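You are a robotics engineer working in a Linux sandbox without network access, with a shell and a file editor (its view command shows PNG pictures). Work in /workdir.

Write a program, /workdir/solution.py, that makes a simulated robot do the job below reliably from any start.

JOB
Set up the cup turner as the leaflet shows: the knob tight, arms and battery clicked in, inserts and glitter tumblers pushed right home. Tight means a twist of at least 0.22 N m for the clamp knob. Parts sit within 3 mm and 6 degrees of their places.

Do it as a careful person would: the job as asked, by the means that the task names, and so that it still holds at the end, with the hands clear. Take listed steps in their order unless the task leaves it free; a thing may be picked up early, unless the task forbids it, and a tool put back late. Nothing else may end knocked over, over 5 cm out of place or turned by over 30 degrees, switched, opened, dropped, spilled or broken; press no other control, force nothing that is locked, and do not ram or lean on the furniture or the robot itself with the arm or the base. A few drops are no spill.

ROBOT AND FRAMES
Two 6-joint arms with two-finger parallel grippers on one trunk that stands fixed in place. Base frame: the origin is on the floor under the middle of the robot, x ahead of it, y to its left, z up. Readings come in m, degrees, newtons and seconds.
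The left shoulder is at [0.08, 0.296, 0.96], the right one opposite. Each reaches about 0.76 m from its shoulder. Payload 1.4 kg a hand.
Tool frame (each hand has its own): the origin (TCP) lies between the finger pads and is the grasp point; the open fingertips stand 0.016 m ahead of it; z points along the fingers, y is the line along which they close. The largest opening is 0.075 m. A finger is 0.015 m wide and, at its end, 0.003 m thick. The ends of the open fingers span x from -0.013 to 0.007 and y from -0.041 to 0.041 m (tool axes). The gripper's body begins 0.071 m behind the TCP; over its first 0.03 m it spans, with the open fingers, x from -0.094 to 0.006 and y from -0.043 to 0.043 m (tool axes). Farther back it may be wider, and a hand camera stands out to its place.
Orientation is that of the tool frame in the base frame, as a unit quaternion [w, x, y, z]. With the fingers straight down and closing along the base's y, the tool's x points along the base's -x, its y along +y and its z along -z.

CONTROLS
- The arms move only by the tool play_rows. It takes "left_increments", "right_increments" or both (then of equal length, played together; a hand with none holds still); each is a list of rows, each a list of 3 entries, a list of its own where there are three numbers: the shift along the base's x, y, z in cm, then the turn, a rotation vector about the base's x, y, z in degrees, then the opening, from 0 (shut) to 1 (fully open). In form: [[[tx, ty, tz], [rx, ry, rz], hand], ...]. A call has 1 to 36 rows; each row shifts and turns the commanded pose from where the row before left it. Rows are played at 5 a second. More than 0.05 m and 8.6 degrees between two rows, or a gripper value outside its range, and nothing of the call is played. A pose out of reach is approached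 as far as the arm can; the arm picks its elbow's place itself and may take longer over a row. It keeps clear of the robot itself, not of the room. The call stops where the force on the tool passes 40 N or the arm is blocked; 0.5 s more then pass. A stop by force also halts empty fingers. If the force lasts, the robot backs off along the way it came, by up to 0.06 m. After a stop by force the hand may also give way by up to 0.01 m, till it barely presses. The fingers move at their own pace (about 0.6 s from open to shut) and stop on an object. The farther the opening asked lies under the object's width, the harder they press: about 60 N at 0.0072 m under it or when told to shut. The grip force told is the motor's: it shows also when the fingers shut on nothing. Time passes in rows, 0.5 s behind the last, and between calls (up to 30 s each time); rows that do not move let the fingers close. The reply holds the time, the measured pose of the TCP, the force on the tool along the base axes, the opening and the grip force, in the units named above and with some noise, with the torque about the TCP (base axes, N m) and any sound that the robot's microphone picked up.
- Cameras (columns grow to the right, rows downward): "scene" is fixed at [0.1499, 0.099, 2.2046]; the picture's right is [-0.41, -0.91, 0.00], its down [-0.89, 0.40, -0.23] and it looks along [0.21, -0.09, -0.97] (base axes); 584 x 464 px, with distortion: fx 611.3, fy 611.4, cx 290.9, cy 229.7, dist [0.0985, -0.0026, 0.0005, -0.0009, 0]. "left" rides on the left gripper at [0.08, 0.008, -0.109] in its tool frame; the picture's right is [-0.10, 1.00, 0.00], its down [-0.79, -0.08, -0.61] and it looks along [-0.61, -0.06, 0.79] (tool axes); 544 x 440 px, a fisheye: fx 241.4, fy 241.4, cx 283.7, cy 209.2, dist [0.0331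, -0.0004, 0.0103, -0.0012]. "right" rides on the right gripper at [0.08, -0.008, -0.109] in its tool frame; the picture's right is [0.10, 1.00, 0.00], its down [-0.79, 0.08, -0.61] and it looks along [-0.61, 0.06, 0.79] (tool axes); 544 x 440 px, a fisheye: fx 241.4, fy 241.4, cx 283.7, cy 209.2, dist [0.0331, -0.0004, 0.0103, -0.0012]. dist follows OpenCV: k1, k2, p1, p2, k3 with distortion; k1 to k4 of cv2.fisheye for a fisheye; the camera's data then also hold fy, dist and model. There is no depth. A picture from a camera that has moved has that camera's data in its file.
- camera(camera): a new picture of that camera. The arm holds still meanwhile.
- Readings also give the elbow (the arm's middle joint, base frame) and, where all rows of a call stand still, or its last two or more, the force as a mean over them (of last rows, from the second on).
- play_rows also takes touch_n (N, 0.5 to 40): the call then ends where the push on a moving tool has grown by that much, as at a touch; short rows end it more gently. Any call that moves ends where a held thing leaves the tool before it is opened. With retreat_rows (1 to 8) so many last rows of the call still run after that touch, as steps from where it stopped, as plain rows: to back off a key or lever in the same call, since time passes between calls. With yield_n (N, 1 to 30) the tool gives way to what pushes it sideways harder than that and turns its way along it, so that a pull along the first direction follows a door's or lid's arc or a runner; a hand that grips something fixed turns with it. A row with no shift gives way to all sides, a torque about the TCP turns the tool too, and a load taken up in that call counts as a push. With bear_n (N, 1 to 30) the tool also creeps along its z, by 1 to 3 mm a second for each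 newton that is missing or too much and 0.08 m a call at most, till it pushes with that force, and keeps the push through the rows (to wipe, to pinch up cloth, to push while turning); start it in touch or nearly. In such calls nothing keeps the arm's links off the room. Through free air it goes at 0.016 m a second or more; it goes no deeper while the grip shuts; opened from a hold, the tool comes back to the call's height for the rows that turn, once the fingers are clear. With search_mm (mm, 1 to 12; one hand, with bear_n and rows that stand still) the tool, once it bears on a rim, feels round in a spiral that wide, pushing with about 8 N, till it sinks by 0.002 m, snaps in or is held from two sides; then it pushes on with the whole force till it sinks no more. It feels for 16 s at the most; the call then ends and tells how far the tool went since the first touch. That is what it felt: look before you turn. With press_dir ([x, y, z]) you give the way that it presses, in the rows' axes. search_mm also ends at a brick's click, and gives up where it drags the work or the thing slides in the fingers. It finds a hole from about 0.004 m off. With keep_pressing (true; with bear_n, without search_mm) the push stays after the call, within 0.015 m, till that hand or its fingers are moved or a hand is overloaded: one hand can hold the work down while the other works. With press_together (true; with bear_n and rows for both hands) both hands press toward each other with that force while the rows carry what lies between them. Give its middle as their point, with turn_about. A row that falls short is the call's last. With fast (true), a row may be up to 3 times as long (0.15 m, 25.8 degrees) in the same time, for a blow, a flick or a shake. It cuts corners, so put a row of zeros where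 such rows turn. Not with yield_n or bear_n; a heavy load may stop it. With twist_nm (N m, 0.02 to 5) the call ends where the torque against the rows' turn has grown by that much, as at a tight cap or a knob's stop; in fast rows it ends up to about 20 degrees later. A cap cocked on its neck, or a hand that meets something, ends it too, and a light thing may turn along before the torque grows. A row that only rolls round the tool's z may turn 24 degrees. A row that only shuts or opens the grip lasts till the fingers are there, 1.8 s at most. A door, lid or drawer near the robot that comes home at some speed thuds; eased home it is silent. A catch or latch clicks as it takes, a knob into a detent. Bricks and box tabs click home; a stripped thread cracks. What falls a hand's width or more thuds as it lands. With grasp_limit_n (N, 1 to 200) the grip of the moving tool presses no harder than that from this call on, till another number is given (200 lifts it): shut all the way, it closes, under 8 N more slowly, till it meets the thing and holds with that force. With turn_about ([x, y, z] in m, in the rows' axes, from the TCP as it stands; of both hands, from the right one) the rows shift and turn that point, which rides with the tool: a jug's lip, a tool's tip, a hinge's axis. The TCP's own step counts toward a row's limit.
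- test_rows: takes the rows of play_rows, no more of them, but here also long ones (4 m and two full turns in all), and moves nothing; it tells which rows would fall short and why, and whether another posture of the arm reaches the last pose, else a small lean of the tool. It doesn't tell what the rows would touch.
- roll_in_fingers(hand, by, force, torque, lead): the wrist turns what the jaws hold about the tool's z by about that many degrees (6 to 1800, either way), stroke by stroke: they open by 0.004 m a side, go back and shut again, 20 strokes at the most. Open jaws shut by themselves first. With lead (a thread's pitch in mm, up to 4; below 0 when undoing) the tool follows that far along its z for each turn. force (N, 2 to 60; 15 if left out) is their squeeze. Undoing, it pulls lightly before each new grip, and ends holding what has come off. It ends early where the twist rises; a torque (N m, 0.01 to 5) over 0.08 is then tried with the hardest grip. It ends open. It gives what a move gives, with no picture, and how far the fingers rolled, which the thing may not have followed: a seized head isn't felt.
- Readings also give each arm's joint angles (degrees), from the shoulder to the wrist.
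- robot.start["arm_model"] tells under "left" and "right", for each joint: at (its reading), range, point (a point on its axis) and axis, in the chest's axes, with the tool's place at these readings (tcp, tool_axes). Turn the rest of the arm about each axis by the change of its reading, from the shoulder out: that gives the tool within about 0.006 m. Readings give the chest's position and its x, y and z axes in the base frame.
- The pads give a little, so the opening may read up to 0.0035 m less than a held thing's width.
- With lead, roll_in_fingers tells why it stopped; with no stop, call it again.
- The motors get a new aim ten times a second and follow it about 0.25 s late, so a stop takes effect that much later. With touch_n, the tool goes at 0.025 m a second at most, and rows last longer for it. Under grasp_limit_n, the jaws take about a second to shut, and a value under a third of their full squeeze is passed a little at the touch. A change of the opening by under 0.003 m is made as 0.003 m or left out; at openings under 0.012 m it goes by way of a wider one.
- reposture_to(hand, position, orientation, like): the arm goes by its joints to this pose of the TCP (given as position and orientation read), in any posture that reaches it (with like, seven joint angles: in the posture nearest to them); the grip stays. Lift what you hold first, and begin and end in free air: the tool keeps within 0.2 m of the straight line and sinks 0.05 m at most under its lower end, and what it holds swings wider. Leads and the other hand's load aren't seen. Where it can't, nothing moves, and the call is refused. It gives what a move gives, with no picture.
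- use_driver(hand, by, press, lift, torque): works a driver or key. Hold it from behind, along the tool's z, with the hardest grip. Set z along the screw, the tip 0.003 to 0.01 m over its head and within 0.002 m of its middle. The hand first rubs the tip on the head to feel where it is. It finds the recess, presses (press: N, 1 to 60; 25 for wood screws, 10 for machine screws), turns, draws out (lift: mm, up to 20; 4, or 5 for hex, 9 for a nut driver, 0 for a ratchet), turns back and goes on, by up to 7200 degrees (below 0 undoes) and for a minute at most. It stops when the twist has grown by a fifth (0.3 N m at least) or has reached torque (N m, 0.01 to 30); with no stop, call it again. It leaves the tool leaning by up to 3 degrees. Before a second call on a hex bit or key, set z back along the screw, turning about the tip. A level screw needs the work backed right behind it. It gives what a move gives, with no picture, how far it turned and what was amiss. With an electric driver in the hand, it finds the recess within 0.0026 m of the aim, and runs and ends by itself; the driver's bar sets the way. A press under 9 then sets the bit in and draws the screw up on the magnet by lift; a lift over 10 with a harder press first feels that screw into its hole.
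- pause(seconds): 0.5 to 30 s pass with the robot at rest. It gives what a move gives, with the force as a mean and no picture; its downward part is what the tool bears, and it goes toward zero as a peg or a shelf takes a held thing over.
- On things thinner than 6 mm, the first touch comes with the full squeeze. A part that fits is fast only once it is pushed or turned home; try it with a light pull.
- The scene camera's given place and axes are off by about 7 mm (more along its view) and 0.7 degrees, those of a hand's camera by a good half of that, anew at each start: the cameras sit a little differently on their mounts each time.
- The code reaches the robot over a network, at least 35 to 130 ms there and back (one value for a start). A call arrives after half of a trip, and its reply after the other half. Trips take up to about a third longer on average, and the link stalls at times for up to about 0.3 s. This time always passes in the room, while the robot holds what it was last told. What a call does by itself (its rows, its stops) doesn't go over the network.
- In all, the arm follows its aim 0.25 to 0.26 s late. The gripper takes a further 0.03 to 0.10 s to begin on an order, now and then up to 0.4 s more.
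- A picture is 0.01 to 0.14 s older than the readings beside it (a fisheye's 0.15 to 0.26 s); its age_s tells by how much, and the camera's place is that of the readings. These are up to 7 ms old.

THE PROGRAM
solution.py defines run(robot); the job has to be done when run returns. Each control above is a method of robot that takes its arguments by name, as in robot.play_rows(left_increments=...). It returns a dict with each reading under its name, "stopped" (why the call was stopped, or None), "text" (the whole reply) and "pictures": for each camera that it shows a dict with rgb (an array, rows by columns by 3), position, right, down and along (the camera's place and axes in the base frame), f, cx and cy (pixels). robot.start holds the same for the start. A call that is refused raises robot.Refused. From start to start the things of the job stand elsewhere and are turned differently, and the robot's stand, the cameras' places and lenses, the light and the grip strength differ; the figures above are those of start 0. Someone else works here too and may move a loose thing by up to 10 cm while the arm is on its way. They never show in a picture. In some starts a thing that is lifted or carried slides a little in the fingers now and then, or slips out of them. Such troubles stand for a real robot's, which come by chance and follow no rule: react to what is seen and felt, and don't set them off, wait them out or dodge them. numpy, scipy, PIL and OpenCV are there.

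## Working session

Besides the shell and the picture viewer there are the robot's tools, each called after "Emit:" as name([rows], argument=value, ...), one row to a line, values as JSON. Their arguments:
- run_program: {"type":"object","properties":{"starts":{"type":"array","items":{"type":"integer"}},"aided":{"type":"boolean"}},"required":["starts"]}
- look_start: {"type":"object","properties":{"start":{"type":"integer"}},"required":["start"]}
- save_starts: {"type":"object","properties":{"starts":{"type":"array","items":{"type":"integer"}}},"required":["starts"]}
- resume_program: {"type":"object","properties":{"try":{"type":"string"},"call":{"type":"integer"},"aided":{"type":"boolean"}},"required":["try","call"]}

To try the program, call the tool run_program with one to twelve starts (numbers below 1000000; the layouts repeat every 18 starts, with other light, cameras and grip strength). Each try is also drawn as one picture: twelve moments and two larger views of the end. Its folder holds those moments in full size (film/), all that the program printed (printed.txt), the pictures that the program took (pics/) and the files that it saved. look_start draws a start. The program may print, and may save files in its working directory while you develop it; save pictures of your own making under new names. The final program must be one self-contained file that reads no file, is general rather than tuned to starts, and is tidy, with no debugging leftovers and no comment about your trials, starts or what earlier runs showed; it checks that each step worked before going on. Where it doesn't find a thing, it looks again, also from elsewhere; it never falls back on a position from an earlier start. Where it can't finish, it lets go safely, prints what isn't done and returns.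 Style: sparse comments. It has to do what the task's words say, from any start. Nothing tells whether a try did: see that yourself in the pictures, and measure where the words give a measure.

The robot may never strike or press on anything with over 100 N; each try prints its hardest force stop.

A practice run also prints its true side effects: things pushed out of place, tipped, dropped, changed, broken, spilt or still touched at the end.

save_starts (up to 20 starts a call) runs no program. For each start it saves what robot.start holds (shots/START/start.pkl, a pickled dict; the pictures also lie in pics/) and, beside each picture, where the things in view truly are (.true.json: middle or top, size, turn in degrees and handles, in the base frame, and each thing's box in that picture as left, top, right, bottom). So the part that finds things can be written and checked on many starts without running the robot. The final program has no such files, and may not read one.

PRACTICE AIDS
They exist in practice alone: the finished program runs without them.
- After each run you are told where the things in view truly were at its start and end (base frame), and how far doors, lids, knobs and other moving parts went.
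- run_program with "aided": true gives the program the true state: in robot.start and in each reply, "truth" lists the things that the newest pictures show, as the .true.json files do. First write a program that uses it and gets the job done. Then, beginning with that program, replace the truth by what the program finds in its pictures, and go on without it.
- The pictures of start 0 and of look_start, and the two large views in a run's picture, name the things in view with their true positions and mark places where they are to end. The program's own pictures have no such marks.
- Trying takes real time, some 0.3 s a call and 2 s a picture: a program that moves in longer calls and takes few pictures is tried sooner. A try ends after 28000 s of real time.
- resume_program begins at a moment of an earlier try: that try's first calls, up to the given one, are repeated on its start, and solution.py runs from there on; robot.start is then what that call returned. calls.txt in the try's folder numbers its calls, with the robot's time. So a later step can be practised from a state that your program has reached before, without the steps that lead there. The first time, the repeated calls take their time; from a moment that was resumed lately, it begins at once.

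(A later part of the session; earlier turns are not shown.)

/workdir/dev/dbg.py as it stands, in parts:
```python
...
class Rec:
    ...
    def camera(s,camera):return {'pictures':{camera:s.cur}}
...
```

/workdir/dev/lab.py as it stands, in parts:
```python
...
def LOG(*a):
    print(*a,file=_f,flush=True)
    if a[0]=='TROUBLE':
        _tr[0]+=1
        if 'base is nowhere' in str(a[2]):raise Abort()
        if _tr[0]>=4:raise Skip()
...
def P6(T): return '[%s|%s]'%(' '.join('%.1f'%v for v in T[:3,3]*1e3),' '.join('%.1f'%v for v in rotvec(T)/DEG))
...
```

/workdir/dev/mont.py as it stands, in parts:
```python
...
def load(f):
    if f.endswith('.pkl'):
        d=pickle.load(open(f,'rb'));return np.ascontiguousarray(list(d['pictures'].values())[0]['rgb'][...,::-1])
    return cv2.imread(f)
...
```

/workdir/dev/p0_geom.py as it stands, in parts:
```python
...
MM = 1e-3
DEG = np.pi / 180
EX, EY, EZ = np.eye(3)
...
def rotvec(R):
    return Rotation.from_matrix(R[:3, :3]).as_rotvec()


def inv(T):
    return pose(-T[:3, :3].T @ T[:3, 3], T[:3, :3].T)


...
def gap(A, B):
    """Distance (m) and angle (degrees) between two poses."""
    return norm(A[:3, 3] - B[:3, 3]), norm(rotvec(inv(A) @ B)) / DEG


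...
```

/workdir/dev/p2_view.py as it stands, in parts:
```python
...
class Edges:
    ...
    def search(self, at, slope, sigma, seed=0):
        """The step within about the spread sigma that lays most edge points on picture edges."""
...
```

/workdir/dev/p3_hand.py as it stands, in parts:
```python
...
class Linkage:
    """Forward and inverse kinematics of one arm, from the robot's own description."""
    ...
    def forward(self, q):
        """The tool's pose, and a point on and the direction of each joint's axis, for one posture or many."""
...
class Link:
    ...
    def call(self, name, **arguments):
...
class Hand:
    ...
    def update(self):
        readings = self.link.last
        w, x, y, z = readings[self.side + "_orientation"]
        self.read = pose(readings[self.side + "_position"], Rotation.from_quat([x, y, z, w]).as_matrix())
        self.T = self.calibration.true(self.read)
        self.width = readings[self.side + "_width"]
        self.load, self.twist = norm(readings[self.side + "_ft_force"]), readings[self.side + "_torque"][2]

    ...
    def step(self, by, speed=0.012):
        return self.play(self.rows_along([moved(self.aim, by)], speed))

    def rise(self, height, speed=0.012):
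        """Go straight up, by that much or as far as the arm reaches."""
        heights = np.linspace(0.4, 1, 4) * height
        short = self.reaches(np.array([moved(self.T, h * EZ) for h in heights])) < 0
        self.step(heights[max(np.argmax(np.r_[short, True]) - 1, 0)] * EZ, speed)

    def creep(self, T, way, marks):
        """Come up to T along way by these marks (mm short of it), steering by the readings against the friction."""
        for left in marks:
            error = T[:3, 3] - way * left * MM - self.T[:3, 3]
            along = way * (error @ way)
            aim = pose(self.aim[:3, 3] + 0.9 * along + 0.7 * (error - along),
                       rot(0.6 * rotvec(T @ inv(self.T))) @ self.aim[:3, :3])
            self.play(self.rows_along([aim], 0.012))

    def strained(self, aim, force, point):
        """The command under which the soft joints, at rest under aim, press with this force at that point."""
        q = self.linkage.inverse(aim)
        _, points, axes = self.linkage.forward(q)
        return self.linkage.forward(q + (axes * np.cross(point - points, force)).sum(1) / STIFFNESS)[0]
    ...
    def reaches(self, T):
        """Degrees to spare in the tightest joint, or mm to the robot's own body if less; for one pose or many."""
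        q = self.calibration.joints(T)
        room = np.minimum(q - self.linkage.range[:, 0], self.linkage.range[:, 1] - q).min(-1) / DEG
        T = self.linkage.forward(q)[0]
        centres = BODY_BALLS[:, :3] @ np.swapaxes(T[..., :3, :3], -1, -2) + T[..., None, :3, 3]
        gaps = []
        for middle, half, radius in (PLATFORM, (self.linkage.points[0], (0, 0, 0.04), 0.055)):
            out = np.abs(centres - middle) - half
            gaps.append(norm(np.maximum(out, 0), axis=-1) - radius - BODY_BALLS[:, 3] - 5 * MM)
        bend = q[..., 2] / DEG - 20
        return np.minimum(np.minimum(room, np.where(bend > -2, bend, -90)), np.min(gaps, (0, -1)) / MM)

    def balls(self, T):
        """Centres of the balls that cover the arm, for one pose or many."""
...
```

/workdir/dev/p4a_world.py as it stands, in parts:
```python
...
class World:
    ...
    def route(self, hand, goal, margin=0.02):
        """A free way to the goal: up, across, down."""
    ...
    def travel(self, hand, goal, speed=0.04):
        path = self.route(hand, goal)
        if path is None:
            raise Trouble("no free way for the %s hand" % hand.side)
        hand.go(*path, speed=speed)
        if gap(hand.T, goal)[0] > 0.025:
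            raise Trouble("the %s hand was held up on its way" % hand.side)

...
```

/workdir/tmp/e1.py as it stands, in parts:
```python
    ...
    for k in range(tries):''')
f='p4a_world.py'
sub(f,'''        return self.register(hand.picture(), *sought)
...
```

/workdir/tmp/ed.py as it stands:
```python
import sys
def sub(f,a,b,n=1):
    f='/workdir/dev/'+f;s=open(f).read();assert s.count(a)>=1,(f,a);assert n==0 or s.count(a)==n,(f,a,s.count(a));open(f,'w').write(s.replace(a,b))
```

```bash
cd /workdir && ls runs/033_start239 | grep -v "^v0" ; sed -n 340,352p runs/033_start239/calls.txt | cut -c1-300; grep -n -A14 "#343 " runs/033_start239/log.txt | cut -c1-260 | head -8; python3 dev/show.py 33_239 372 400 2 | cut -c1-200 | head -30
```

```text
calls.txt
film
film.png
log.txt
pics
printed.txt
solution.py
340 612.3 s play_rows
341 613.3 s play_rows
342 614.3 s play_rows
343 615.5 s play_rows
344 616.6 s play_rows
345 618.4 s play_rows
346 618.9 s camera
347 621.4 s camera
348 623.1 s camera
349 627.5 s camera
350 632.2 s test_rows
351 636.0 s play_rows
352 637.6 s play_rows
486:  #343 t616 play l 3  [485.3  35.9 882.9] F [ 5.6 -6.1  3.1] M [0.38, -0.04, -0.04] w28.6 g54  
487-  #344 t617 play l 1  [485.9  35.3 882.5] F [-3.9  1.9 -0.4] M [0.05, 0.0, -0.08] w43.7 g0  
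488-  #345 t618 play l 6  [517.9  17.3 938.4] F [-6.8  4.7 -3.1] M [-0.7, -1.17, 0.03] w43.7 g0  
489- look #347 left q0.28 corr [0.0 0.0 0.0|0.0 0.0 0.0] board:120/0.29 base:516/0.23 rest:22/0.33 rest:87/0.44 red:33/0.74 pan:97/0.47 motor:119/0.12 motor:127/0.10 bar:156/0.09 arm:27/0.08 knob:84/0.08 cpu2.0
490-   sought base q0.23 moved [0.0 0.0 0.0|0.0 0.0 0.0] err [-11.7   0.1   1.1] y-91.0 t0
491-   sought knob q0.08 moved [0.0 0.0 0.0|0.0 0.0 0.0] true(base) [ 62.7  20.1 114. ] err [-0.3 -0.1  0.3] t0
492- look #348 left q0.59 corr [5.1 1.6 1.1|-0.1 0.2 0.1] board:97/0.80 base:591/0.58 rest:32/0.61 rest:87/0.46 red:35/0.75 blue:12/0.60 pan:95/0.47 motor:124/0.54 motor:127/0.61 bar:158/0.57 arm:29/0.51 knob:87/0.56 cpu0.8
493-   sought base q0.58 moved [0.8 0.6 -0.1|0.0 0.1 -0.2] err [-10.8   0.6   1. ] y-91.0 t0
 #373 t662 play l 4 [297.5 475.8 961.2] F [-0.3 -1.1 -2.3] w73.6 g0
373 TROUBLE right drip pan the left hand was held up on its way
 #375 t664 play l 4 [297.5 473.7 960.8] F [ 0.7 -0.4 -1.7] w73.6 g0
375 TROUBLE right drip pan the left hand was held up on its way
375 SKIP right drip pan
 #377 t666 play l 4 [298.3 475.1 961.2] F [ 1.5 -0.2 -1.7] w73.6 g0
377 SKIP2 the left hand was held up on its way
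377 TIME right drip pan 665.8
377 PLAN arm 5.5 [('left', 't28/y0', '[34.0 0.0 8.7|0.0 150.0 0.0]', (0.008), 0)]
 #379 t670 play l 12 [400.5 176.2 788.5] F [0. 0.5 2.7] w39.8 g0
379 TROUBLE left arm the left hand was held up on its way
 #380 t671 play l 5 [430. 160.4 789.3] F [-2.1 2. 0.3] w39.8 g0
 #383 t675 play l 12 [423.4 53.9 887.3] F [ 2.2 -1.3 -1.4] w74.7 g0
383 TROUBLE left arm the left hand was held up on its way
 #384 t677 play l 5 [452.4 38.2 888.1] F [-6.1 1.7 0.2] w74.7 g0
 #387 t678 play l 4 [422.3 53.5 889.2] F [ 5. -3. -0.5] w74.7 g0
387 TROUBLE left arm the left hand was held up on its way
 #388 t680 play l 5 [451. 38.2 890. ] F [-4.5 1.4 -0.1] w74.7 g0
 #391 t682 play l 4 [423.5 53.3 887.8] F [ 6.7 -1.2 -1.5] w74.7 g0
391 TROUBLE left arm the left hand was held up on its way
391 SKIP left arm
 #392 t684 play l 5 [451.9 37.6 889. ] F [-3.2 1.4 -0.9] w74.7 g0
 #395 t686 play l 4 [422.4 53.9 888.4] F [ 5.4 -2.3 -1.3] w74.7 g0
395 SKIP2 the left hand was held up on its way
395 TIME left arm 685.7
395 PLAN arm 5.4 [('left', 't28/y0', '[34.0 0.0 8.7|0.0 150.0 0.0]', (0.008), 0)]
 #397 t687 play l 11 [436. 42.1 881.2] F [ 4.4 -1.4 -1.1] w39.8 g0 stopped in row 3 (left hand): the force on the tool passed its limit at 40 N (the readings are from after the stop)
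397 TROUBLE right arm the left hand was held up (stopped in row 3 (left hand): the force on the tool passed its limit at 40 N (the readings are from after the stop))
 #398 t689 play l 6 [433. 43.4 917.6] F [ 1.1 0.7 -2.3] w39.8 g0
```

```bash
cd /workdir && cat > solution.py <<'E'
def show(r):
    print(' | '.join(l for l in r['text'].split('\n') if not l.startswith(('right','chest'))))
def run(robot):
    show(robot.start)
    w=44/75
    show(robot.play_rows(left_increments=[[[0,0,0],[0,0,0],w]]))
    show(robot.play_rows(left_increments=[[[0,0,0],[0,0,0],w]]*2))
    for k in range(3):show(robot.play_rows(left_increments=[[[0,0,0.8],[0,0,0],w]]*2))
E
```

```text
(no output)
```

Emit:
resume_program(try="033_start239", call=343)

```text
start 239: the program ran to its end; ended at 621 s after 5 calls; force stops 0; side effects: none; picture: runs/034_start239/film.png
truly, at the start (base frame, m): turner base middle [0.424, 0.026, 0.807], turned -90.0 degrees; turner motor middle [0.491, 0.211, 0.779], turned -90.0 degrees; drip pan middle [0.458, 0.426, 0.756], turned -21.0 degrees; cup insert middle [0.324, 0.305, 0.778], turned -90.0 degrees; glitter tumbler middle [0.433, -0.252, 0.783], turned -90.0 degrees; turner motor middle [0.473, -0.143, 0.779], turned 0.0 degrees; drip pan middle [0.501, -0.385, 0.756], turned 29.0 degrees; cup insert middle [0.322, -0.251, 0.778], turned -90.0 degrees; glitter tumbler middle [0.435, 0.304, 0.783], turned -90.0 degrees; clamp bar middle [0.279, 0.072, 0.753], turned -90.0 degrees; turner arm middle [0.337, 0.199, 0.76], turned -90.0 degrees; turner arm middle [0.336, -0.145, 0.76], turned -90.0 degrees; clamp knob middle [0.21, -0.077, 0.755], turned 76.0 degrees; battery pack middle [0.27, -0.354, 0.763], turned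 -2.0 degrees; cup rest middle [0.388, -0.252, 0.753], turned -90.0 degrees; work board middle [0.409, 0.026, 0.744], turned -90.0 degrees
truly, at the end (base frame, m): turner base middle [0.426, 0.027, 0.807], turned -91.0 degrees; turner motor middle [0.481, 0.094, 0.811], turned -91.0 degrees; drip pan middle [0.459, 0.426, 0.756], turned -21.0 degrees; cup insert middle [0.324, 0.305, 0.778], turned -90.0 degrees; glitter tumbler middle [0.426, -0.255, 0.783], turned -91.0 degrees; turner motor middle [0.479, -0.002, 0.811], turned -91.0 degrees; drip pan middle [0.501, -0.385, 0.756], turned 29.0 degrees; cup insert middle [0.321, -0.252, 0.778], turned -91.0 degrees; glitter tumbler middle [0.435, 0.304, 0.783], turned -90.0 degrees; clamp bar middle [0.489, 0.046, 0.847], turned -91.0 degrees; turner arm middle [0.337, 0.199, 0.76], turned -90.0 degrees; turner arm middle [0.336, -0.145, 0.76], turned -90.0 degrees; clamp knob middle [0.489, 0.046, 0.862], turned 177.0 degrees; battery pack middle [0.27, -0.354, 0.763], turned 0.0 degrees; work board middle [0.409, 0.026, 0.744], turned -90.0 degrees; turner leaflet middle [0.713, -0.08, 0.873], turned -88.0 degrees
t: 615.5 | left_position: [0.4854, 0.0359, 0.8828] | left_orientation: [0.117, 0.024, 0.993, -0.01] | left_ft_force: [6.5, -5.9, 3.8] | left_torque: [0.4, -0.03, 0.01] | left_width: 0.0286 | left_grip_force: 53.8 | left_joint angles: [31.4, 54.6, 0.0, 46.0, 67.1, 95.7, 28.0] | left_elbow: [0.2612, 0.1779, 1.1131] | left joints allow a turn about the tool's z of: [150.0, -90.0]
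t: 616.6 | left_position: [0.4858, 0.0353, 0.8826] | left_orientation: [0.118, 0.023, 0.993, -0.009] | left_ft_force: [-4.4, 1.4, -0.4] | left_mean force: [-3.75, 1.45, 0.28] | left_torque: [0.01, 0.03, 0.0] | left_width: 0.0437 | left_grip_force: 0.1 | left_joint angles: [31.4, 54.9, 0.0, 45.3, 67.4, 95.8, 28.1] | left_elbow: [0.2608, 0.177, 1.1121] | left joints allow a turn about the tool's z of: [150.0, -90.0]
t: 617.6 | left_position: [0.4859, 0.0353, 0.8826] | left_orientation: [0.118, 0.023, 0.993, -0.009] | left_ft_force: [-4.9, 2.6, -0.8] | left_mean force: [-5.02, 2.22, -0.54] | left_torque: [-0.02, 0.01, -0.05] | left_width: 0.0437 | left_grip_force: 0.1 | left_joint angles: [31.4, 55.0, 0.0, 45.3, 67.4, 95.8, 28.1] | left_elbow: [0.2619, 0.1771, 1.1118] | left joints allow a turn about the tool's z of: [150.0, -90.0]
t: 618.6 | left_position: [0.4876, 0.0351, 0.8986] | left_orientation: [0.12, 0.022, 0.992, -0.01] | left_ft_force: [-9.3, 4.7, -2.4] | left_torque: [-0.01, -0.06, 0.0] | left_width: 0.0437 | left_grip_force: 0.2 | left_joint angles: [31.3, 55.9, 0.0, 40.0, 71.6, 95.8, 28.1] | left_elbow: [0.2639, 0.1761, 1.1079] | left joints allow a turn about the tool's z of: [150.0, -90.0]
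t: 619.6 | left_position: [0.4876, 0.0361, 0.9132] | left_orientation: [0.119, 0.022, 0.993, -0.01] | left_ft_force: [-10.5, 6.8, -1.5] | left_torque: [0.0, -0.08, 0.02] | left_width: 0.0437 | left_grip_force: 0.1 | left_joint angles: [31.2, 57.0, 0.0, 34.5, 76.0, 95.8, 28.1] | left_elbow: [0.2661, 0.175, 1.104] | left joints allow a turn about the tool's z of: [150.0, -90.0]
t: 620.6 | left_position: [0.5181, 0.0177, 0.9372] | left_orientation: [0.182, 0.017, 0.982, -0.047] | left_ft_force: [-5.4, 3.2, -4.0] | left_torque: [-0.71, -1.14, -0.02] | left_width: 0.0437 | left_grip_force: 0.0 | left_joint angles: [31.2, 61.9, 0.0, 20.4, 76.7, 95.8, 28.1] | left_elbow: [0.2761, 0.1691, 1.084] | left joints allow a turn about the tool's z of: [10.0, -90.0]
```

```bash
cd /workdir && sed -n 1,94p dev/p3_hand.py && cat > solution.py <<'E'
def show(tag,r):
    print(tag,' | '.join(l.replace('left_','') for l in r['text'].split('\n') if not l.startswith(('right','chest','left_elbow','left_grip','left_width','left joints allow','left_mean'))))
    return r
def run(robot):
    w=44/75
    robot.play_rows(left_increments=[[[0,0,0],[0,0,0],w]])
    show('up32',robot.play_rows(left_increments=[[[0,0,0.8],[0,0,0],w]]*4))
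    for k in range(4):show('up4',robot.play_rows(left_increments=[[[0,0,0.4],[0,0,0],w]]))
    show('zero',robot.play_rows(left_increments=[[[0,0,0],[0,0,0],w]]*3))
    r=show('back',robot.play_rows(left_increments=[[[-1,0.5,0],[0,0,0],w]]*6))
    r=show('zero',robot.play_rows(left_increments=[[[0,0,0],[0,0,0],w]]*3))
    r=show('repo',robot.reposture_to(hand='left',position=r['left_position'],orientation=r['left_orientation'],like=r['left_joint angles']))
    r=show('zero',robot.play_rows(left_increments=[[[0,0,0],[0,0,0],w]]*3))
E
```

```text
# ---------------------------------------------------------------- the arms

FULL_WIDTH = 0.075
STIFFNESS = np.array([300.0, 390.0, 350.0, 15.0, 13.0, 9.5])
HAND_BALLS = np.array([(-44.5, 0, -185), (-44.5, 0, -130), (-44.5, 35, -80), (-44.5, -35, -80), (-20, 0, -35)]) * MM
BALL_RADII = np.array([45] * 5 + [86] + [57] * 4 + [55, 73, 34, 21, 21, 24]) * MM
BODY_BALLS = np.array([(79, 0, -119, 25), (-31, 0, -235, 61), (-61, 0, -68, 61), (-18, 0, -9, 44),
                       (-12, 32, -47, 31), (-12, -32, -47, 31)]) * MM
PLATFORM = (0, 0, 0.8265), (0.16, 0.432, 0.024), 0.0
DOWN = pose(R=np.diag([-1.0, 1.0, -1.0]))


class Trouble(Exception):
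    pass


def spin(axis, angles):
    K = np.cross(np.eye(3), axis)
    a = np.asarray(angles)[..., None, None]
    return np.eye(3) + np.sin(a) * K + (1 - np.cos(a)) * K @ K


def angle_about(axis, a, b):
    return np.arctan2(np.cross(a, b) @ axis, (a * b).sum(-1) - (a @ axis) * (b @ axis))


class Linkage:
    """Forward and inverse kinematics of one arm, from the robot's own description."""

    def __init__(self, start, side):
        model, used = start["arm_model"][side], [0, 1, 3, 4, 5, 6]
        chest = pose(start["chest position"], np.array(start["chest axes"], float).T)
        self.at, self.range = (np.array(model[k], float)[used] * DEG for k in ("at", "range"))
        self.points = apply(chest, np.array(model["point"], float)[used])
        self.axes = unit(np.array(model["axis"], float)[used] @ chest[:3, :3].T)
        self.tool = chest @ pose(model["tcp"], Rotation.from_matrix(np.array(model["tool_axes"]).T).as_matrix())
        self.wrist = self.points[5] + self.axes[5] * ((self.points[4] - self.points[5]) @ self.axes[5])

    def forward(self, q):
        """The tool's pose, and a point on and the direction of each joint's axis, for one posture or many."""
        T, points, axes = np.broadcast_to(np.eye(4), q.shape[:-1] + (4, 4)), [], []
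        for k, (point, axis) in enumerate(zip(self.points, self.axes)):
            points.append(T[..., :3, :3] @ point + T[..., :3, 3])
            axes.append(T[..., :3, :3] @ axis)
            R = spin(axis, q[..., k] - self.at[k])
            T = T @ pose(point - R @ point, R)
        return T @ self.tool, np.stack(points, -2), np.stack(axes, -2)

    def loads(self, q):
        """The torque of the arm's weight on each joint."""
        T, P, A = self.forward(q)
        masses = [(k, weight, (P[..., k, :] + P[..., k + 1, :]) / 2) for k, weight in ((1, 12), (2, 10), (3, 6))]
        masses.append((5, 8, P[..., 5, :] + 0.04 * T[..., :3, 2]))
        return sum(weight * (np.cross(EZ, centre[..., None, :] - P) * A).sum(-1) * (np.arange(6) <= last)
                   for last, weight, centre in masses)

    def inverse(self, T):
        """Joint angles for one pose or many."""
        P, A = self.points, self.axes
        D = T @ inv(self.tool)
        wrist = D[..., :3, :3] @ self.wrist + D[..., :3, 3] - P[0]
        swing = angle_about(A[0], self.wrist - P[0], wrist)
        back = spin(A[0], -swing)
        R, wrist = back @ D[..., :3, :3], (back @ wrist[..., None])[..., 0] + P[0]
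        last = R @ A[5]
        a, b = A[1] @ A[5], A[1] @ np.cross(A[4], A[5])
        side = np.arctan2(b, a) - np.sign(b) * np.arccos(np.clip(last @ A[1] / np.hypot(a, b), -1, 1))
        pitch = angle_about(A[1], spin(A[4], side) @ A[5], last)
        rest = np.swapaxes(spin(A[1], pitch) @ spin(A[4], side), -1, -2) @ R
        roll = angle_about(A[5], A[4], rest @ A[4])
        reach = wrist - spin(A[1], pitch) @ (self.wrist - P[3]) - P[1]
        upper, lower, reach = (v - A[1] * (v @ A[1])[..., None] for v in (P[2] - P[1], P[3] - P[2], reach))
        bent = angle_about(A[1], upper, lower)
        cosine = ((reach ** 2).sum(-1) - upper @ upper - lower @ lower) / (2 * norm(upper) * norm(lower))
        elbow = np.sign(bent) * np.arccos(np.clip(cosine, -1, 1)) - bent
        shoulder = angle_about(A[1], upper + spin(A[1], elbow) @ lower, reach)
        return wrap(self.at + np.stack([swing, shoulder, elbow, pitch - shoulder - elbow, side, roll], -1), 2 * np.pi)


class Calibration:
    """A Kalman filter for where the tool truly is, against where the motors say it is."""

    SPREAD = np.r_[[0.6 * DEG, 0.6 * DEG, 0.6 * DEG, 2 * DEG, 1.5 * DEG, 0.5 * DEG], [0.02 * DEG] * 2, [0.05 * DEG] * 4,
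                   [3 * MM] * 3, 0.4 * DEG, 0.4 * DEG, 2.5 * DEG, 15 * MM, 15 * MM, 3 * MM, 0.2 * DEG, 0.2 * DEG, 1.5 * DEG]
    ROOM, PIVOT = slice(18, 24), np.array([0.45, 0, 0.8])
    LOCAL = np.r_[[0.7 * MM] * 3, [0.18 * DEG] * 3]

    def __init__(self, linkage):
        self.linkage = linkage
        self.state = np.zeros(30)
        self.state[8:10] = 0.1 * DEG
        self.cover = np.diag(np.r_[self.SPREAD, self.LOCAL] ** 2)
        self.anchor = linkage.tool
```

Emit:
resume_program(try="033_start239", call=343)

```text
start 239: the program ran to its end; ended at 627 s after 11 calls; force stops 1, the hardest at 40 N; side effects: none; picture: runs/035_start239/film.png
truly, at the start (base frame, m): turner base middle [0.424, 0.026, 0.807], turned -90.0 degrees; turner motor middle [0.491, 0.211, 0.779], turned -90.0 degrees; drip pan middle [0.458, 0.426, 0.756], turned -21.0 degrees; cup insert middle [0.324, 0.305, 0.778], turned -90.0 degrees; glitter tumbler middle [0.433, -0.252, 0.783], turned -90.0 degrees; turner motor middle [0.473, -0.143, 0.779], turned 0.0 degrees; drip pan middle [0.501, -0.385, 0.756], turned 29.0 degrees; cup insert middle [0.322, -0.251, 0.778], turned -90.0 degrees; glitter tumbler middle [0.435, 0.304, 0.783], turned -90.0 degrees; clamp bar middle [0.279, 0.072, 0.753], turned -90.0 degrees; turner arm middle [0.337, 0.199, 0.76], turned -90.0 degrees; turner arm middle [0.336, -0.145, 0.76], turned -90.0 degrees; clamp knob middle [0.21, -0.077, 0.755], turned 76.0 degrees; battery pack middle [0.27, -0.354, 0.763], turned -2.0 degrees; cup rest middle [0.388, -0.252, 0.753], turned -90.0 degrees; work board middle [0.409, 0.026, 0.744], turned -90.0 degrees
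truly, at the end (base frame, m): turner base middle [0.426, 0.027, 0.807], turned -91.0 degrees; turner motor middle [0.481, 0.094, 0.811], turned -91.0 degrees; drip pan middle [0.459, 0.426, 0.756], turned -21.0 degrees; cup insert middle [0.324, 0.305, 0.778], turned -90.0 degrees; glitter tumbler middle [0.426, -0.255, 0.783], turned -91.0 degrees; turner motor middle [0.479, -0.002, 0.811], turned -91.0 degrees; drip pan middle [0.501, -0.385, 0.756], turned 29.0 degrees; cup insert middle [0.321, -0.252, 0.778], turned -91.0 degrees; glitter tumbler middle [0.435, 0.304, 0.783], turned -90.0 degrees; clamp bar middle [0.489, 0.046, 0.847], turned -91.0 degrees; turner arm middle [0.337, 0.199, 0.76], turned -90.0 degrees; turner arm middle [0.336, -0.145, 0.76], turned -90.0 degrees; clamp knob middle [0.489, 0.046, 0.862], turned 177.0 degrees; battery pack middle [0.27, -0.354, 0.763], turned 0.0 degrees; work board middle [0.409, 0.026, 0.744], turned -90.0 degrees; cup rest middle [0.39, 0.304, 0.753], turned -90.0 degrees
up32 t: 618.0 | position: [0.4869, 0.0358, 0.9137] | orientation: [0.119, 0.022, 0.993, -0.01] | ft_force: [-9.2, 4.3, -2.5] | torque: [-0.04, -0.03, -0.04] | joint angles: [31.3, 56.8, 0.0, 34.8, 75.9, 95.8, 28.1]
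up4 t: 618.8 | position: [0.4881, 0.0354, 0.9192] | orientation: [0.122, 0.022, 0.992, -0.011] | ft_force: [-7.3, 4.8, -2.0] | torque: [-0.04, -0.05, -0.04] | joint angles: [31.3, 57.8, 0.0, 31.7, 77.8, 95.8, 28.1]
up4 t: 619.6 | position: [0.4914, 0.0332, 0.9227] | orientation: [0.129, 0.021, 0.991, -0.015] | ft_force: [-8.2, 4.9, -1.7] | torque: [-0.09, -0.17, 0.01] | joint angles: [31.3, 58.5, 0.0, 29.4, 78.4, 95.8, 28.1]
up4 t: 620.4 | position: [0.4986, 0.0291, 0.927] | orientation: [0.143, 0.019, 0.989, -0.024] | ft_force: [-11.2, 6.6, -3.4] | torque: [-0.26, -0.51, -0.06] | joint angles: [31.3, 59.1, 0.0, 27.4, 77.8, 95.8, 28.2]
up4 t: 621.2 | position: [0.5171, 0.0177, 0.939] | orientation: [0.184, 0.017, 0.982, -0.048] | ft_force: [-8.3, 5.1, -3.9] | torque: [-0.62, -1.06, -0.04] | joint angles: [31.3, 60.4, 0.0, 23.0, 75.4, 95.8, 28.2]
zero t: 622.1 | position: [0.518, 0.0178, 0.9286] | orientation: [0.178, 0.017, 0.983, -0.044] | ft_force: [4.8, -2.9, 0.3] | torque: [-0.01, -0.07, 0.02] | joint angles: [31.2, 61.1, 0.0, 24.0, 74.5, 95.9, 28.2] | stops so far: 1, the hardest at 40 N | stopped in row 2 (left hand): the force on the tool passed its limit at 40 N (the readings are from after the stop); the commanded pose is now the measured one
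back t: 623.9 | position: [0.452, 0.0515, 0.926] | orientation: [0.163, 0.019, 0.986, -0.037] | ft_force: [8.2, -5.5, 1.2] | torque: [0.02, 0.09, -0.04] | joint angles: [31.9, 35.3, 0.0, 70.2, 56.1, 95.9, 28.7] | stops so far: 1, the hardest at 40 N
zero t: 625.1 | position: [0.4541, 0.05, 0.9287] | orientation: [0.17, 0.019, 0.985, -0.04] | ft_force: [8.1, -4.6, 1.7] | torque: [0.05, 0.07, -0.04] | joint angles: [31.9, 35.1, 0.0, 70.2, 55.6, 95.9, 28.7] | stops so far: 1, the hardest at 40 N
repo t: 625.9 | position: [0.4539, 0.0505, 0.9277] | orientation: [0.168, 0.019, 0.985, -0.039] | ft_force: [-0.9, 0.6, -0.9] | torque: [0.01, 0.05, 0.01] | joint angles: [31.9, 35.1, 0.0, 70.3, 55.6, 95.9, 28.6] | stops so far: 1, the hardest at 40 N
zero t: 627.2 | position: [0.4539, 0.0505, 0.9278] | orientation: [0.168, 0.019, 0.985, -0.039] | ft_force: [0.0, 1.0, -1.5] | torque: [0.0, -0.01, -0.03] | joint angles: [31.9, 35.1, 0.0, 70.3, 55.6, 95.9, 28.7] | stops so far: 1, the hardest at 40 N
```

```bash
cd /workdir && python3 - <<'E'
import pickle
s=pickle.load(open('shots/5/start.pkl','rb'));print(s['arm_model']['left']['range'])
E
cat > solution.py <<'E'
def show(tag,r):
    print(tag,' | '.join(l.replace('left_','') for l in r['text'].split('\n') if not l.startswith(('right','chest','left_elbow','left_grip','left_width','left joints allow','left_mean'))))
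    return r
def run(robot):
    w=44/75
    robot.play_rows(left_increments=[[[0,0,0],[0,0,0],w]])
    print(robot.test_rows(left_increments=[[[0,0,0.5],[0,0,0],w]]*14)['text'][:900])
    show('up50',robot.play_rows(left_increments=[[[0,0,1],[0,0,0],w]]*5))
    robot.camera(camera='scene');robot.camera(camera='right')
    r=show('back',robot.play_rows(left_increments=[[[-1,0.5,0],[0,0,0],w]]*2))
    r=show('back',robot.play_rows(left_increments=[[[-1,0.5,0],[0,0,0],w]]*4))
E
grep -h "play" runs/033_start2*/log.txt | grep -o "{'[^}]*}$" | cut -c1-60 | sort | uniq -c | sort -rn | head
```

```text
[[-148.0, 173.0], [-88.0, 118.0], [0.0, 0.0], [2.0, 175.0], [-88.0, 88.0], [2.0, 178.0], [-118.0, 118.0]]
     27 {'heard': 'snap'}
      2 {'heard': 'thud'}
```

Emit:
resume_program(try="033_start239", call=343)

```text
start 239: the program ran to its end; ended at 621 s after 7 calls; force stops 0; side effects: none; picture: runs/036_start239/film.png
truly, at the start (base frame, m): turner base middle [0.424, 0.026, 0.807], turned -90.0 degrees; turner motor middle [0.491, 0.211, 0.779], turned -90.0 degrees; drip pan middle [0.458, 0.426, 0.756], turned -21.0 degrees; cup insert middle [0.324, 0.305, 0.778], turned -90.0 degrees; glitter tumbler middle [0.433, -0.252, 0.783], turned -90.0 degrees; turner motor middle [0.473, -0.143, 0.779], turned 0.0 degrees; drip pan middle [0.501, -0.385, 0.756], turned 29.0 degrees; cup insert middle [0.322, -0.251, 0.778], turned -90.0 degrees; glitter tumbler middle [0.435, 0.304, 0.783], turned -90.0 degrees; clamp bar middle [0.279, 0.072, 0.753], turned -90.0 degrees; turner arm middle [0.337, 0.199, 0.76], turned -90.0 degrees; turner arm middle [0.336, -0.145, 0.76], turned -90.0 degrees; clamp knob middle [0.21, -0.077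, 0.755], turned 76.0 degrees; battery pack middle [0.27, -0.354, 0.763], turned -2.0 degrees; cup rest middle [0.388, -0.252, 0.753], turned -90.0 degrees; work board middle [0.409, 0.026, 0.744], turned -90.0 degrees
truly, at the end (base frame, m): turner base middle [0.426, 0.027, 0.807], turned -91.0 degrees; turner motor middle [0.481, 0.094, 0.811], turned -91.0 degrees; drip pan middle [0.459, 0.426, 0.756], turned -21.0 degrees; cup insert middle [0.324, 0.305, 0.778], turned -90.0 degrees; glitter tumbler middle [0.426, -0.255, 0.783], turned -91.0 degrees; turner motor middle [0.479, -0.002, 0.811], turned -91.0 degrees; drip pan middle [0.501, -0.385, 0.756], turned 29.0 degrees; cup insert middle [0.321, -0.252, 0.778], turned -91.0 degrees; glitter tumbler middle [0.435, 0.304, 0.783], turned -90.0 degrees; clamp bar middle [0.489, 0.046, 0.847], turned -91.0 degrees; turner arm middle [0.337, 0.199, 0.76], turned -90.0 degrees; turner arm middle [0.336, -0.145, 0.76], turned -90.0 degrees; clamp knob middle [0.489, 0.046, 0.862], turned 177.0 degrees; battery pack middle [0.27, -0.354, 0.763], turned 0.0 degrees; work board middle [0.409, 0.026, 0.744], turned -90.0 degrees; cup rest middle [0.39, 0.304, 0.753], turned -90.0 degrees
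left hand would fall short: row 12, 14 (row 12: joint 4 at its end (1 is at the shoulder); short by 0.005 m and 0.0 degrees; no clear posture reaches the last pose from here; it does with the tool turned by [-15.0, 1.0, -3.0] degrees about the base axes)
up50 t: 618.3 | position: [0.5167, 0.0177, 0.9377] | orientation: [0.181, 0.018, 0.982, -0.046] | ft_force: [-6.8, 3.2, -4.3] | torque: [-0.71, -1.13, -0.05] | joint angles: [31.3, 62.0, 0.0, 20.0, 77.2, 95.8, 28.2]
back t: 619.5 | position: [0.4659, 0.0471, 0.9297] | orientation: [0.111, 0.022, 0.994, -0.006] | ft_force: [9.8, -5.5, 1.3] | torque: [0.01, 0.02, -0.04] | joint angles: [31.4, 49.1, 0.0, 45.3, 74.2, 95.8, 28.3]
back t: 620.9 | position: [0.4282, 0.0657, 0.9323] | orientation: [0.117, 0.021, 0.993, -0.01] | ft_force: [4.6, -2.5, 2.3] | torque: [0.04, 0.08, 0.01] | joint angles: [31.9, 34.8, 0.0, 68.9, 64.0, 95.8, 28.8]
```

```bash
cd /workdir && cat dev/p0_geom.py dev/p1_models.py dev/p2_view.py dev/p3_hand.py > solution.py && cat >> solution.py <<'E'
def run(robot):
    robot.start['arm_model']=ARM
    L=Linkage(robot.start,'left');w=44/75
    r=robot.play_rows(left_increments=[[[0,0,0],[0,0,0],w]])
    r=robot.play_rows(left_increments=[[[-1,0.5,1],[0,0,0],w]]*5)
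    def goto(q):
        T=L.forward(np.array(q)*DEG)[0];x,y,z,ww=Rotation.from_matrix(T[:3,:3]).as_quat()
        robot.reposture_to(hand='left',position=T[:3,3].tolist(),orientation=[ww,x,y,z])
        return T
    def sweep(q0,qs):
        T=goto(q0)
        for q in qs:
            U=L.forward(np.array(q)*DEG)[0]
            r=robot.play_rows(left_increments=[[((U-T)[:3,3]*50).tolist(),(rotvec(U@inv(T))/DEG/2).tolist(),w]]*2);T=U
            print(q,np.delete(r['left_joint angles'],2),r['left_ft_force'],r['left_torque'],(np.array(r['left_position'])-U[:3,3]).round(3),(r['stopped'] or '')[:30])
            if r['stopped']:break
    sweep([60,35,60,72,96,28],[[60,35,60,p,96,28] for p in (76,80,84,87)])
    sweep([60,55,36,60,96,28],[[60,55,e,60,96,28] for e in (30,25,20,15,10)])
    sweep([60,50,36,78,96,28],[[60,50,e,78,96,28] for e in (30,25,20,15)])
    sweep([60,50,25,74,96,-60],[[60,50,25,p,96,-60] for p in (78,82,86)])
E
python3 - <<'E'
import pickle
s=pickle.load(open('/workdir/shots/5/start.pkl','rb'))
import numpy as np
def c(v):return {k:c(x) for k,x in v.items()} if isinstance(v,dict) else np.array(v).tolist()
open('/workdir/solution.py','a').write('ARM=%r\n'%c(s['arm_model']))
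E
python3 - <<'E'
import re,glob
for f in sorted(glob.glob('/workdir/runs/033_*/log.txt')):
    out=[]
    for l in open(f):
        m=re.search(r'#(\d+) .* M \[(.*?)\] w([\d.]+) g(\d+)',l)
        if m:
            M=eval(m[2]);n=(M[0]**2+M[1]**2)**.5
            if n>0.8 and int(m[4])<3 and float(m[3])>12:out.append('%s:%.1f'%(m[1],n))
    print(f[14:26],out[:12])
E
```

```text
033_start234 []
033_start237 []
033_start239 ['345:1.4']
033_start240 []
033_start242 []
033_start243 []
033_start244 []
033_start245 []
033_start247 []
033_start248 []
033_start250 []
033_start251 []
```

Emit:
resume_program(try="033_start239", call=343)

```text
start 239: the program ran to its end; ended at 639 s after 22 calls; force stops 0; side effects: none; picture: runs/037_start239/film.png
truly, at the start (base frame, m): turner base middle [0.424, 0.026, 0.807], turned -90.0 degrees; turner motor middle [0.491, 0.211, 0.779], turned -90.0 degrees; drip pan middle [0.458, 0.426, 0.756], turned -21.0 degrees; cup insert middle [0.324, 0.305, 0.778], turned -90.0 degrees; glitter tumbler middle [0.433, -0.252, 0.783], turned -90.0 degrees; turner motor middle [0.473, -0.143, 0.779], turned 0.0 degrees; drip pan middle [0.501, -0.385, 0.756], turned 29.0 degrees; cup insert middle [0.322, -0.251, 0.778], turned -90.0 degrees; glitter tumbler middle [0.435, 0.304, 0.783], turned -90.0 degrees; clamp bar middle [0.279, 0.072, 0.753], turned -90.0 degrees; turner arm middle [0.337, 0.199, 0.76], turned -90.0 degrees; turner arm middle [0.336, -0.145, 0.76], turned -90.0 degrees; clamp knob middle [0.21, -0.077, 0.755], turned 76.0 degrees; battery pack middle [0.27, -0.354, 0.763], turned -2.0 degrees; cup rest middle [0.388, -0.252, 0.753], turned -90.0 degrees; work board middle [0.409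, 0.026, 0.744], turned -90.0 degrees
truly, at the end (base frame, m): turner base middle [0.426, 0.027, 0.807], turned -91.0 degrees; turner motor middle [0.481, 0.094, 0.811], turned -91.0 degrees; drip pan middle [0.459, 0.426, 0.756], turned -21.0 degrees; cup insert middle [0.324, 0.305, 0.778], turned -90.0 degrees; glitter tumbler middle [0.426, -0.255, 0.783], turned -91.0 degrees; turner motor middle [0.479, -0.002, 0.811], turned -91.0 degrees; drip pan middle [0.501, -0.385, 0.756], turned 29.0 degrees; cup insert middle [0.321, -0.252, 0.778], turned -91.0 degrees; glitter tumbler middle [0.435, 0.304, 0.783], turned -90.0 degrees; clamp bar middle [0.489, 0.046, 0.847], turned -91.0 degrees; turner arm middle [0.337, 0.199, 0.76], turned -90.0 degrees; turner arm middle [0.336, -0.145, 0.76], turned -90.0 degrees; clamp knob middle [0.489, 0.046, 0.862], turned 177.0 degrees; battery pack middle [0.27, -0.354, 0.763], turned 0.0 degrees; work board middle [0.409, 0.026, 0.744], turned -90.0 degrees; cup rest middle [0.387, -0.254, 0.753], turned -91.0 degrees
[60, 35, 60, 76, 96, 28] [59.9 34.9 60.3 75.6 95.8 27.9] [2.5, -3.7, 2.1] [0.0, -0.02, -0.01] [ 0.    -0.    -0.001] 
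[60, 35, 60, 80, 96, 28] [59.9 34.7 60.7 79.4 95.8 27.7] [3.5, -7.5, 2.3] [0.02, 0.04, 0.04] [-0.     0.    -0.001] 
[60, 35, 60, 84, 96, 28] [59.9 35.  59.9 84.1 95.7 27.7] [0.8, -1.6, 1.4] [-0.05, 0.02, 0.0] [-0.     0.     0.001] 
[60, 35, 60, 87, 96, 28] [60.  34.8 60.3 86.2 95.8 27.8] [0.6, -0.4, -0.7] [-0.11, -0.06, 0.01] [ 0.001 -0.002 -0.001] 
[60, 55, 30, 60, 96, 28] [60.  54.7 30.8 59.7 96.3 28.1] [6.0, -9.6, 3.3] [0.08, 0.04, -0.06] [-0.     0.001 -0.001] 
[60, 55, 25, 60, 96, 28] [60.1 56.1 22.6 60.8 96.3 28.1] [-2.9, 5.5, -1.5] [-0.05, 0.0, 0.01] [ 0.001 -0.002  0.002] 
[60, 55, 20, 60, 96, 28] [60.1 54.8 20.5 59.9 96.3 28.1] [3.7, -6.1, 0.1] [0.07, 0.05, 0.03] [-0.001  0.    -0.   ] 
[60, 55, 15, 60, 96, 28] [59.9 55.1 15.1 60.9 95.9 27.9] [0.8, -1.8, -1.2] [0.09, 0.11, 0.08] [-0.001  0.003 -0.004] 
[60, 55, 10, 60, 96, 28] [60.  49.7 22.1 54.1 96.  27.9] [1.4, -0.6, -1.4] [0.06, 0.01, 0.02] [-0.     0.001 -0.007] 
[60, 50, 30, 78, 96, 28] [59.9 50.3 29.2 78.4 96.1 28. ] [-5.9, 7.9, -2.7] [-0.05, -0.09, 0.01] [0.001 0.    0.001] 
[60, 50, 25, 78, 96, 28] [60.1 50.8 23.3 79.1 96.2 28. ] [3.3, -5.2, 1.4] [0.06, 0.03, 0.01] [-0.001  0.    -0.   ] 
[60, 50, 20, 78, 96, 28] [60.1 50.2 19.8 78.3 96.3 28. ] [2.9, -4.7, 0.7] [0.1, 0.05, 0.0] [-0.001  0.001 -0.001] 
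[60, 50, 15, 78, 96, 28] [60.1 50.4 14.6 78.9 96.3 28.1] [2.3, -2.4, -1.9] [0.05, 0.02, -0.03] [-0.001  0.002 -0.003] 
[60, 50, 25, 78, 96, -60] [ 60.1  50.3  24.5  78.2  96.  -59.8] [5.0, -7.6, 3.0] [0.08, 0.06, 0.01] [-0. -0. -0.] 
[60, 50, 25, 82, 96, -60] [ 60.   49.5  25.9  81.4  96.  -59.8] [3.1, -5.7, 3.0] [0.03, 0.06, -0.04] [ 0. -0.  0.] 
[60, 50, 25, 86, 96, -60] [ 60.1  50.   25.   82.3  96.1 -59.9] [2.7, -6.7, -0.6] [-0.45, -0.22, 0.01] [ 0.007 -0.013  0.004]
```

```bash
cd /workdir/tmp && python3 - <<'E'
from ed import sub
sub('p3_hand.py','''        bend = q[..., 2] / DEG - 20
        return np.minimum(np.minimum(room, np.where(bend > -2, bend, -90)), np.min(gaps, (0, -1)) / MM)
''','''        bend = q[..., 2] / DEG - 20
        room = np.minimum(room, np.clip(76 + 0.3 * bend, 80, 88) - q[..., 3] / DEG)  # a stretched arm's wrist bends less
        return np.minimum(np.minimum(room, np.where(bend > -2, bend, -90)), np.min(gaps, (0, -1)) / MM)
''')
sub('p3_hand.py','''        self.step(heights[max(np.argmax(np.r_[short, True]) - 1, 0)] * EZ, speed)
''','''        self.step(heights[max(np.argmax(np.r_[short, True]) - 1, 0)] * EZ, speed)
        self.strayed()

    def strayed(self):
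        """Whether the tool, in free air, rests far off its command; if so, it is commanded anew to where it is."""
        distance, angle = gap(self.read, self.aim)
        if distance < 0.018 and angle < 7:
            return False
        LOG("STRAYED", self.side, P6(inv(self.aim) @ self.read))
        position, orientation, like = (self.link.last[self.side + key] for key in ("_position", "_orientation", "_joint angles"))
        self.aim = self.read
        self.link.call("reposture_to", hand=self.side, position=position, orientation=orientation, like=like)
        self.update()
        return True
''')
sub('p4a_world.py','''        path = self.route(hand, goal)
        if path is None:''','''        hand.strayed()
        path = self.route(hand, goal)
        if path is None:''')
sub('p4a_world.py','''        if gap(hand.T, goal)[0] > 0.025:
            raise''','''        if hand.strayed():
            raise''')
E
cd /workdir; python3 dev/show.py 33_250 470 590 1 | cut -c1-200 | grep -v "sought base" | head -70
```

```text
 look #473 right q0.55 corr [-0.3 -0.0 -0.0|-0.0 0.0 -0.0]
 held q0.39 moved [-0.1 0.0 0.0|0.0 0.0 -0.0] true(base) [-33.5 -28.4 37. ] err [ 2.1 -0. -0.7] t1
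477 LINED right drip pan [0.0 0.5 -1.2|0.1 -0.1 0.1] t18/y0
   push 0.6/2.3/2 1.1/4.7/6 1.7/7.0/9 2.4/9.2/10
 hop False short 2.0
 look #483 right q0.54 corr [0.4 0.3 0.1|-0.0 0.0 -0.1] base:530/0.43
 held q0.37 moved [-0.3 -0.1 0.2|0.0 0.2 0.2] true(base) [-33.5 -27.4 28. ] err [ 1.7 -0.6 -0.1] t1
483 SLID right drip pan travel 2.8 offsets 2.0 0.3 0.3
 look #486 right q0.60 corr [-0.1 -0.4 0.4|0.0 0.1 -0.0]
 sought pan q0.60 moved [-1.8 0.3 0.7|0.4 0.9 0.1] true(base) [-31.5 -28.5 25. ] err [-1.3 1.1 3.9] t0
486 SITS right drip pan 0.60 offsets 3.0 1.5 1.0 True False
486 HOME right drip pan
486 TIME right drip pan 808.8
486 PLAN arm 5.4 [('left', 't29/y1', '[34.0 0.0 8.7|0.0 150.0 0.0]', (0.008), 0)]
 look #491 left q0.55 corr [-0.5 -0.4 -0.2|0.2 0.1 -0.0] pan:136/0.33
 sought arm q0.59 moved [0.1 0.1 -0.3|-0.1 -0.1 -0.2] true(base) [ -2.4 149.1 12. ] err [-1. 0.8 -0.5] t90
 relocate arm 1 stayed 1.50 found 1.40 [-0.0 -0.0 -0.2|0.0 -0.8 0.1]
 look #495 left q0.51 corr [-0.2 0.2 0.3|-0.1 -0.0 -0.1] arm:130/0.35
 sought arm q0.35 moved [0.2 -0.2 0.0|-0.1 -0.1 -0.1] true(base) [ -2.4 149.1 12. ] err [-0.3 0.4 -1.1] t90
499 GRIP arm 23.2 of 24.0 [-0.3 -0.6 0.3|0.1 0.1 -0.0]
 look #501 left q0.54 corr [0.5 -0.1 0.2|0.0 0.1 -0.0] pan:131/0.43
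 held q0.38 moved [-0.2 -0.0 -0.1|-0.1 -0.2 0.0] true(base) [ -4.4 151.1 60. ] err [-1.6 -0.3 -1.5] t90
 look #504 left q0.58 corr [-1.6 0.8 -0.8|-0.1 -0.1 -0.2] pan:299/0.44
 held q0.32 moved [0.4 -0.4 -0.3|-0.0 -0.4 0.2] true(base) [-34.8 67.6 57. ] err [-6.4 1.1 44.7] t126
 look #506 left q0.58 corr [-1.4 0.5 -0.1|-0.1 -0.2 -0.1] pan:291/0.42
 sought motor q0.31 moved [-0.2 -0.3 -0.1|0.0 0.0 -0.1] true(base) [53.2 67.1 63. ] err [-0.6 1.1 -0.1] t90
 held q0.15 moved [0.1 0.1 0.8|0.0 0.4 -0.1] true(base) [-30.8 66.5 48. ] err [ 1.4 -0.2 33.9] t113
 look #510 left q0.54 corr [-2.6 -0.2 -0.5|0.1 -0.6 -0.3] pan:294/0.44 pan:207/0.15
 sought motor q0.31 moved [-0.9 0.1 0.0|-0.0 0.0 -0.0] true(base) [53.2 67.1 63. ] err [-0.6 1.1 -0.1] t90
 held q0.16 moved [-0.3 0.1 -0.7|0.1 0.0 -0.0] true(base) [-31.9 64.6 45. ] err [ 3. 1.2 30.1] t108
514 LINED left arm [-15.9 -0.5 -2.5|-0.5 4.3 0.4] t24/y1
   push 0.8/1.3/10 0.7/2.8/9 1.7/4.1/9 2.9/5.3/7 O2.4/5.4
 hop False short 36.8
   push 1.0/1.2/15 0.9/2.8/12 1.8/4.0/13 3.2/5.2/13 O3.3/5.2
 hop [-0. -0.2 -2.7] short 36.2
   push 0.7/1.3/3 0.4/2.9/9 0.1/4.5/8 1.4/5.6/8 O1.0/5.7
 hop [0. 0.2 2.7] short 39.9
   push 1.0/1.2/8 1.1/2.7/8 2.2/3.9/4 3.6/5.1/9 O3.2/5.2
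 hop [-0. 2.5 -0.2] short 38.1
   push 0.8/1.3/6 1.0/2.7/8 1.7/4.1/4 3.3/5.2/4 O3.1/5.2
 hop [ 0. -2.5 0.2] short 38.0
   push 0.6/1.3/23 1.3/2.7/18 1.9/4.0/17 2.6/5.3/19 O2.6/5.3
 hop [-0.1 -0.5 -5. ] short 37.5
   push 0.2/1.4/3 0.9/2.8/6 1.6/4.1/4 2.0/5.5/2 O1.7/5.5
 hop [0.1 0.5 5. ] short 40.8
 look #575 left q0.33 corr [-0.4 0.3 0.9|-0.1 -0.1 0.0] base:714/0.15 pan:305/0.23 pan:212/0.13 motor:112/0.12
 held q0.09 moved [0.1 0.3 0.4|0.0 0.3 -0.2] true(base) [-32. 68.7 43. ] err [-23.1 -2.4 34.6] t105
 look #576 left q0.39 corr [-0.1 0.0 0.2|-0.0 0.0 0.0] base:649/0.25 pan:315/0.24 pan:228/0.16 motor:108/0.07
 held q0.09 moved [-0.1 0.1 -0.1|-0.0 -0.1 -0.1] true(base) [-32. 68.7 43. ] err [-23. -2.3 34.3] t105
 relocate base 1 stayed 0.25 found 0.31 [158.9 -3.0 -2.2|-0.4 -0.4 129.2]
 look #582 right q0.60 corr [-0.2 -0.1 -0.5|0.1 -0.0 -0.2]
 relocate base 2 stayed 0.26 found 0.00 [0.0 0.0 0.0|0.0 0.0 0.0]
 look #586 right q0.59 corr [-0.1 -0.7 -0.8|0.2 0.2 0.0]
 relocate base 3 stayed 0.29 found 0.82 [-22.4 2.9 -0.1|-0.1 0.0 5.6]
586 TROUBLE left arm the base has been moved
 #588 t959 play l 1 [ 268. 471.3 1000.8] F [1.1 3.1 0.4] w33.8 g0 {'heard': 'thud'}
 #589 t960 play l 6 [ 267. 472.1 1050.5] F [-1.3 -3. -2.5] w33.8 g0 {'heard': 'thud'}
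```

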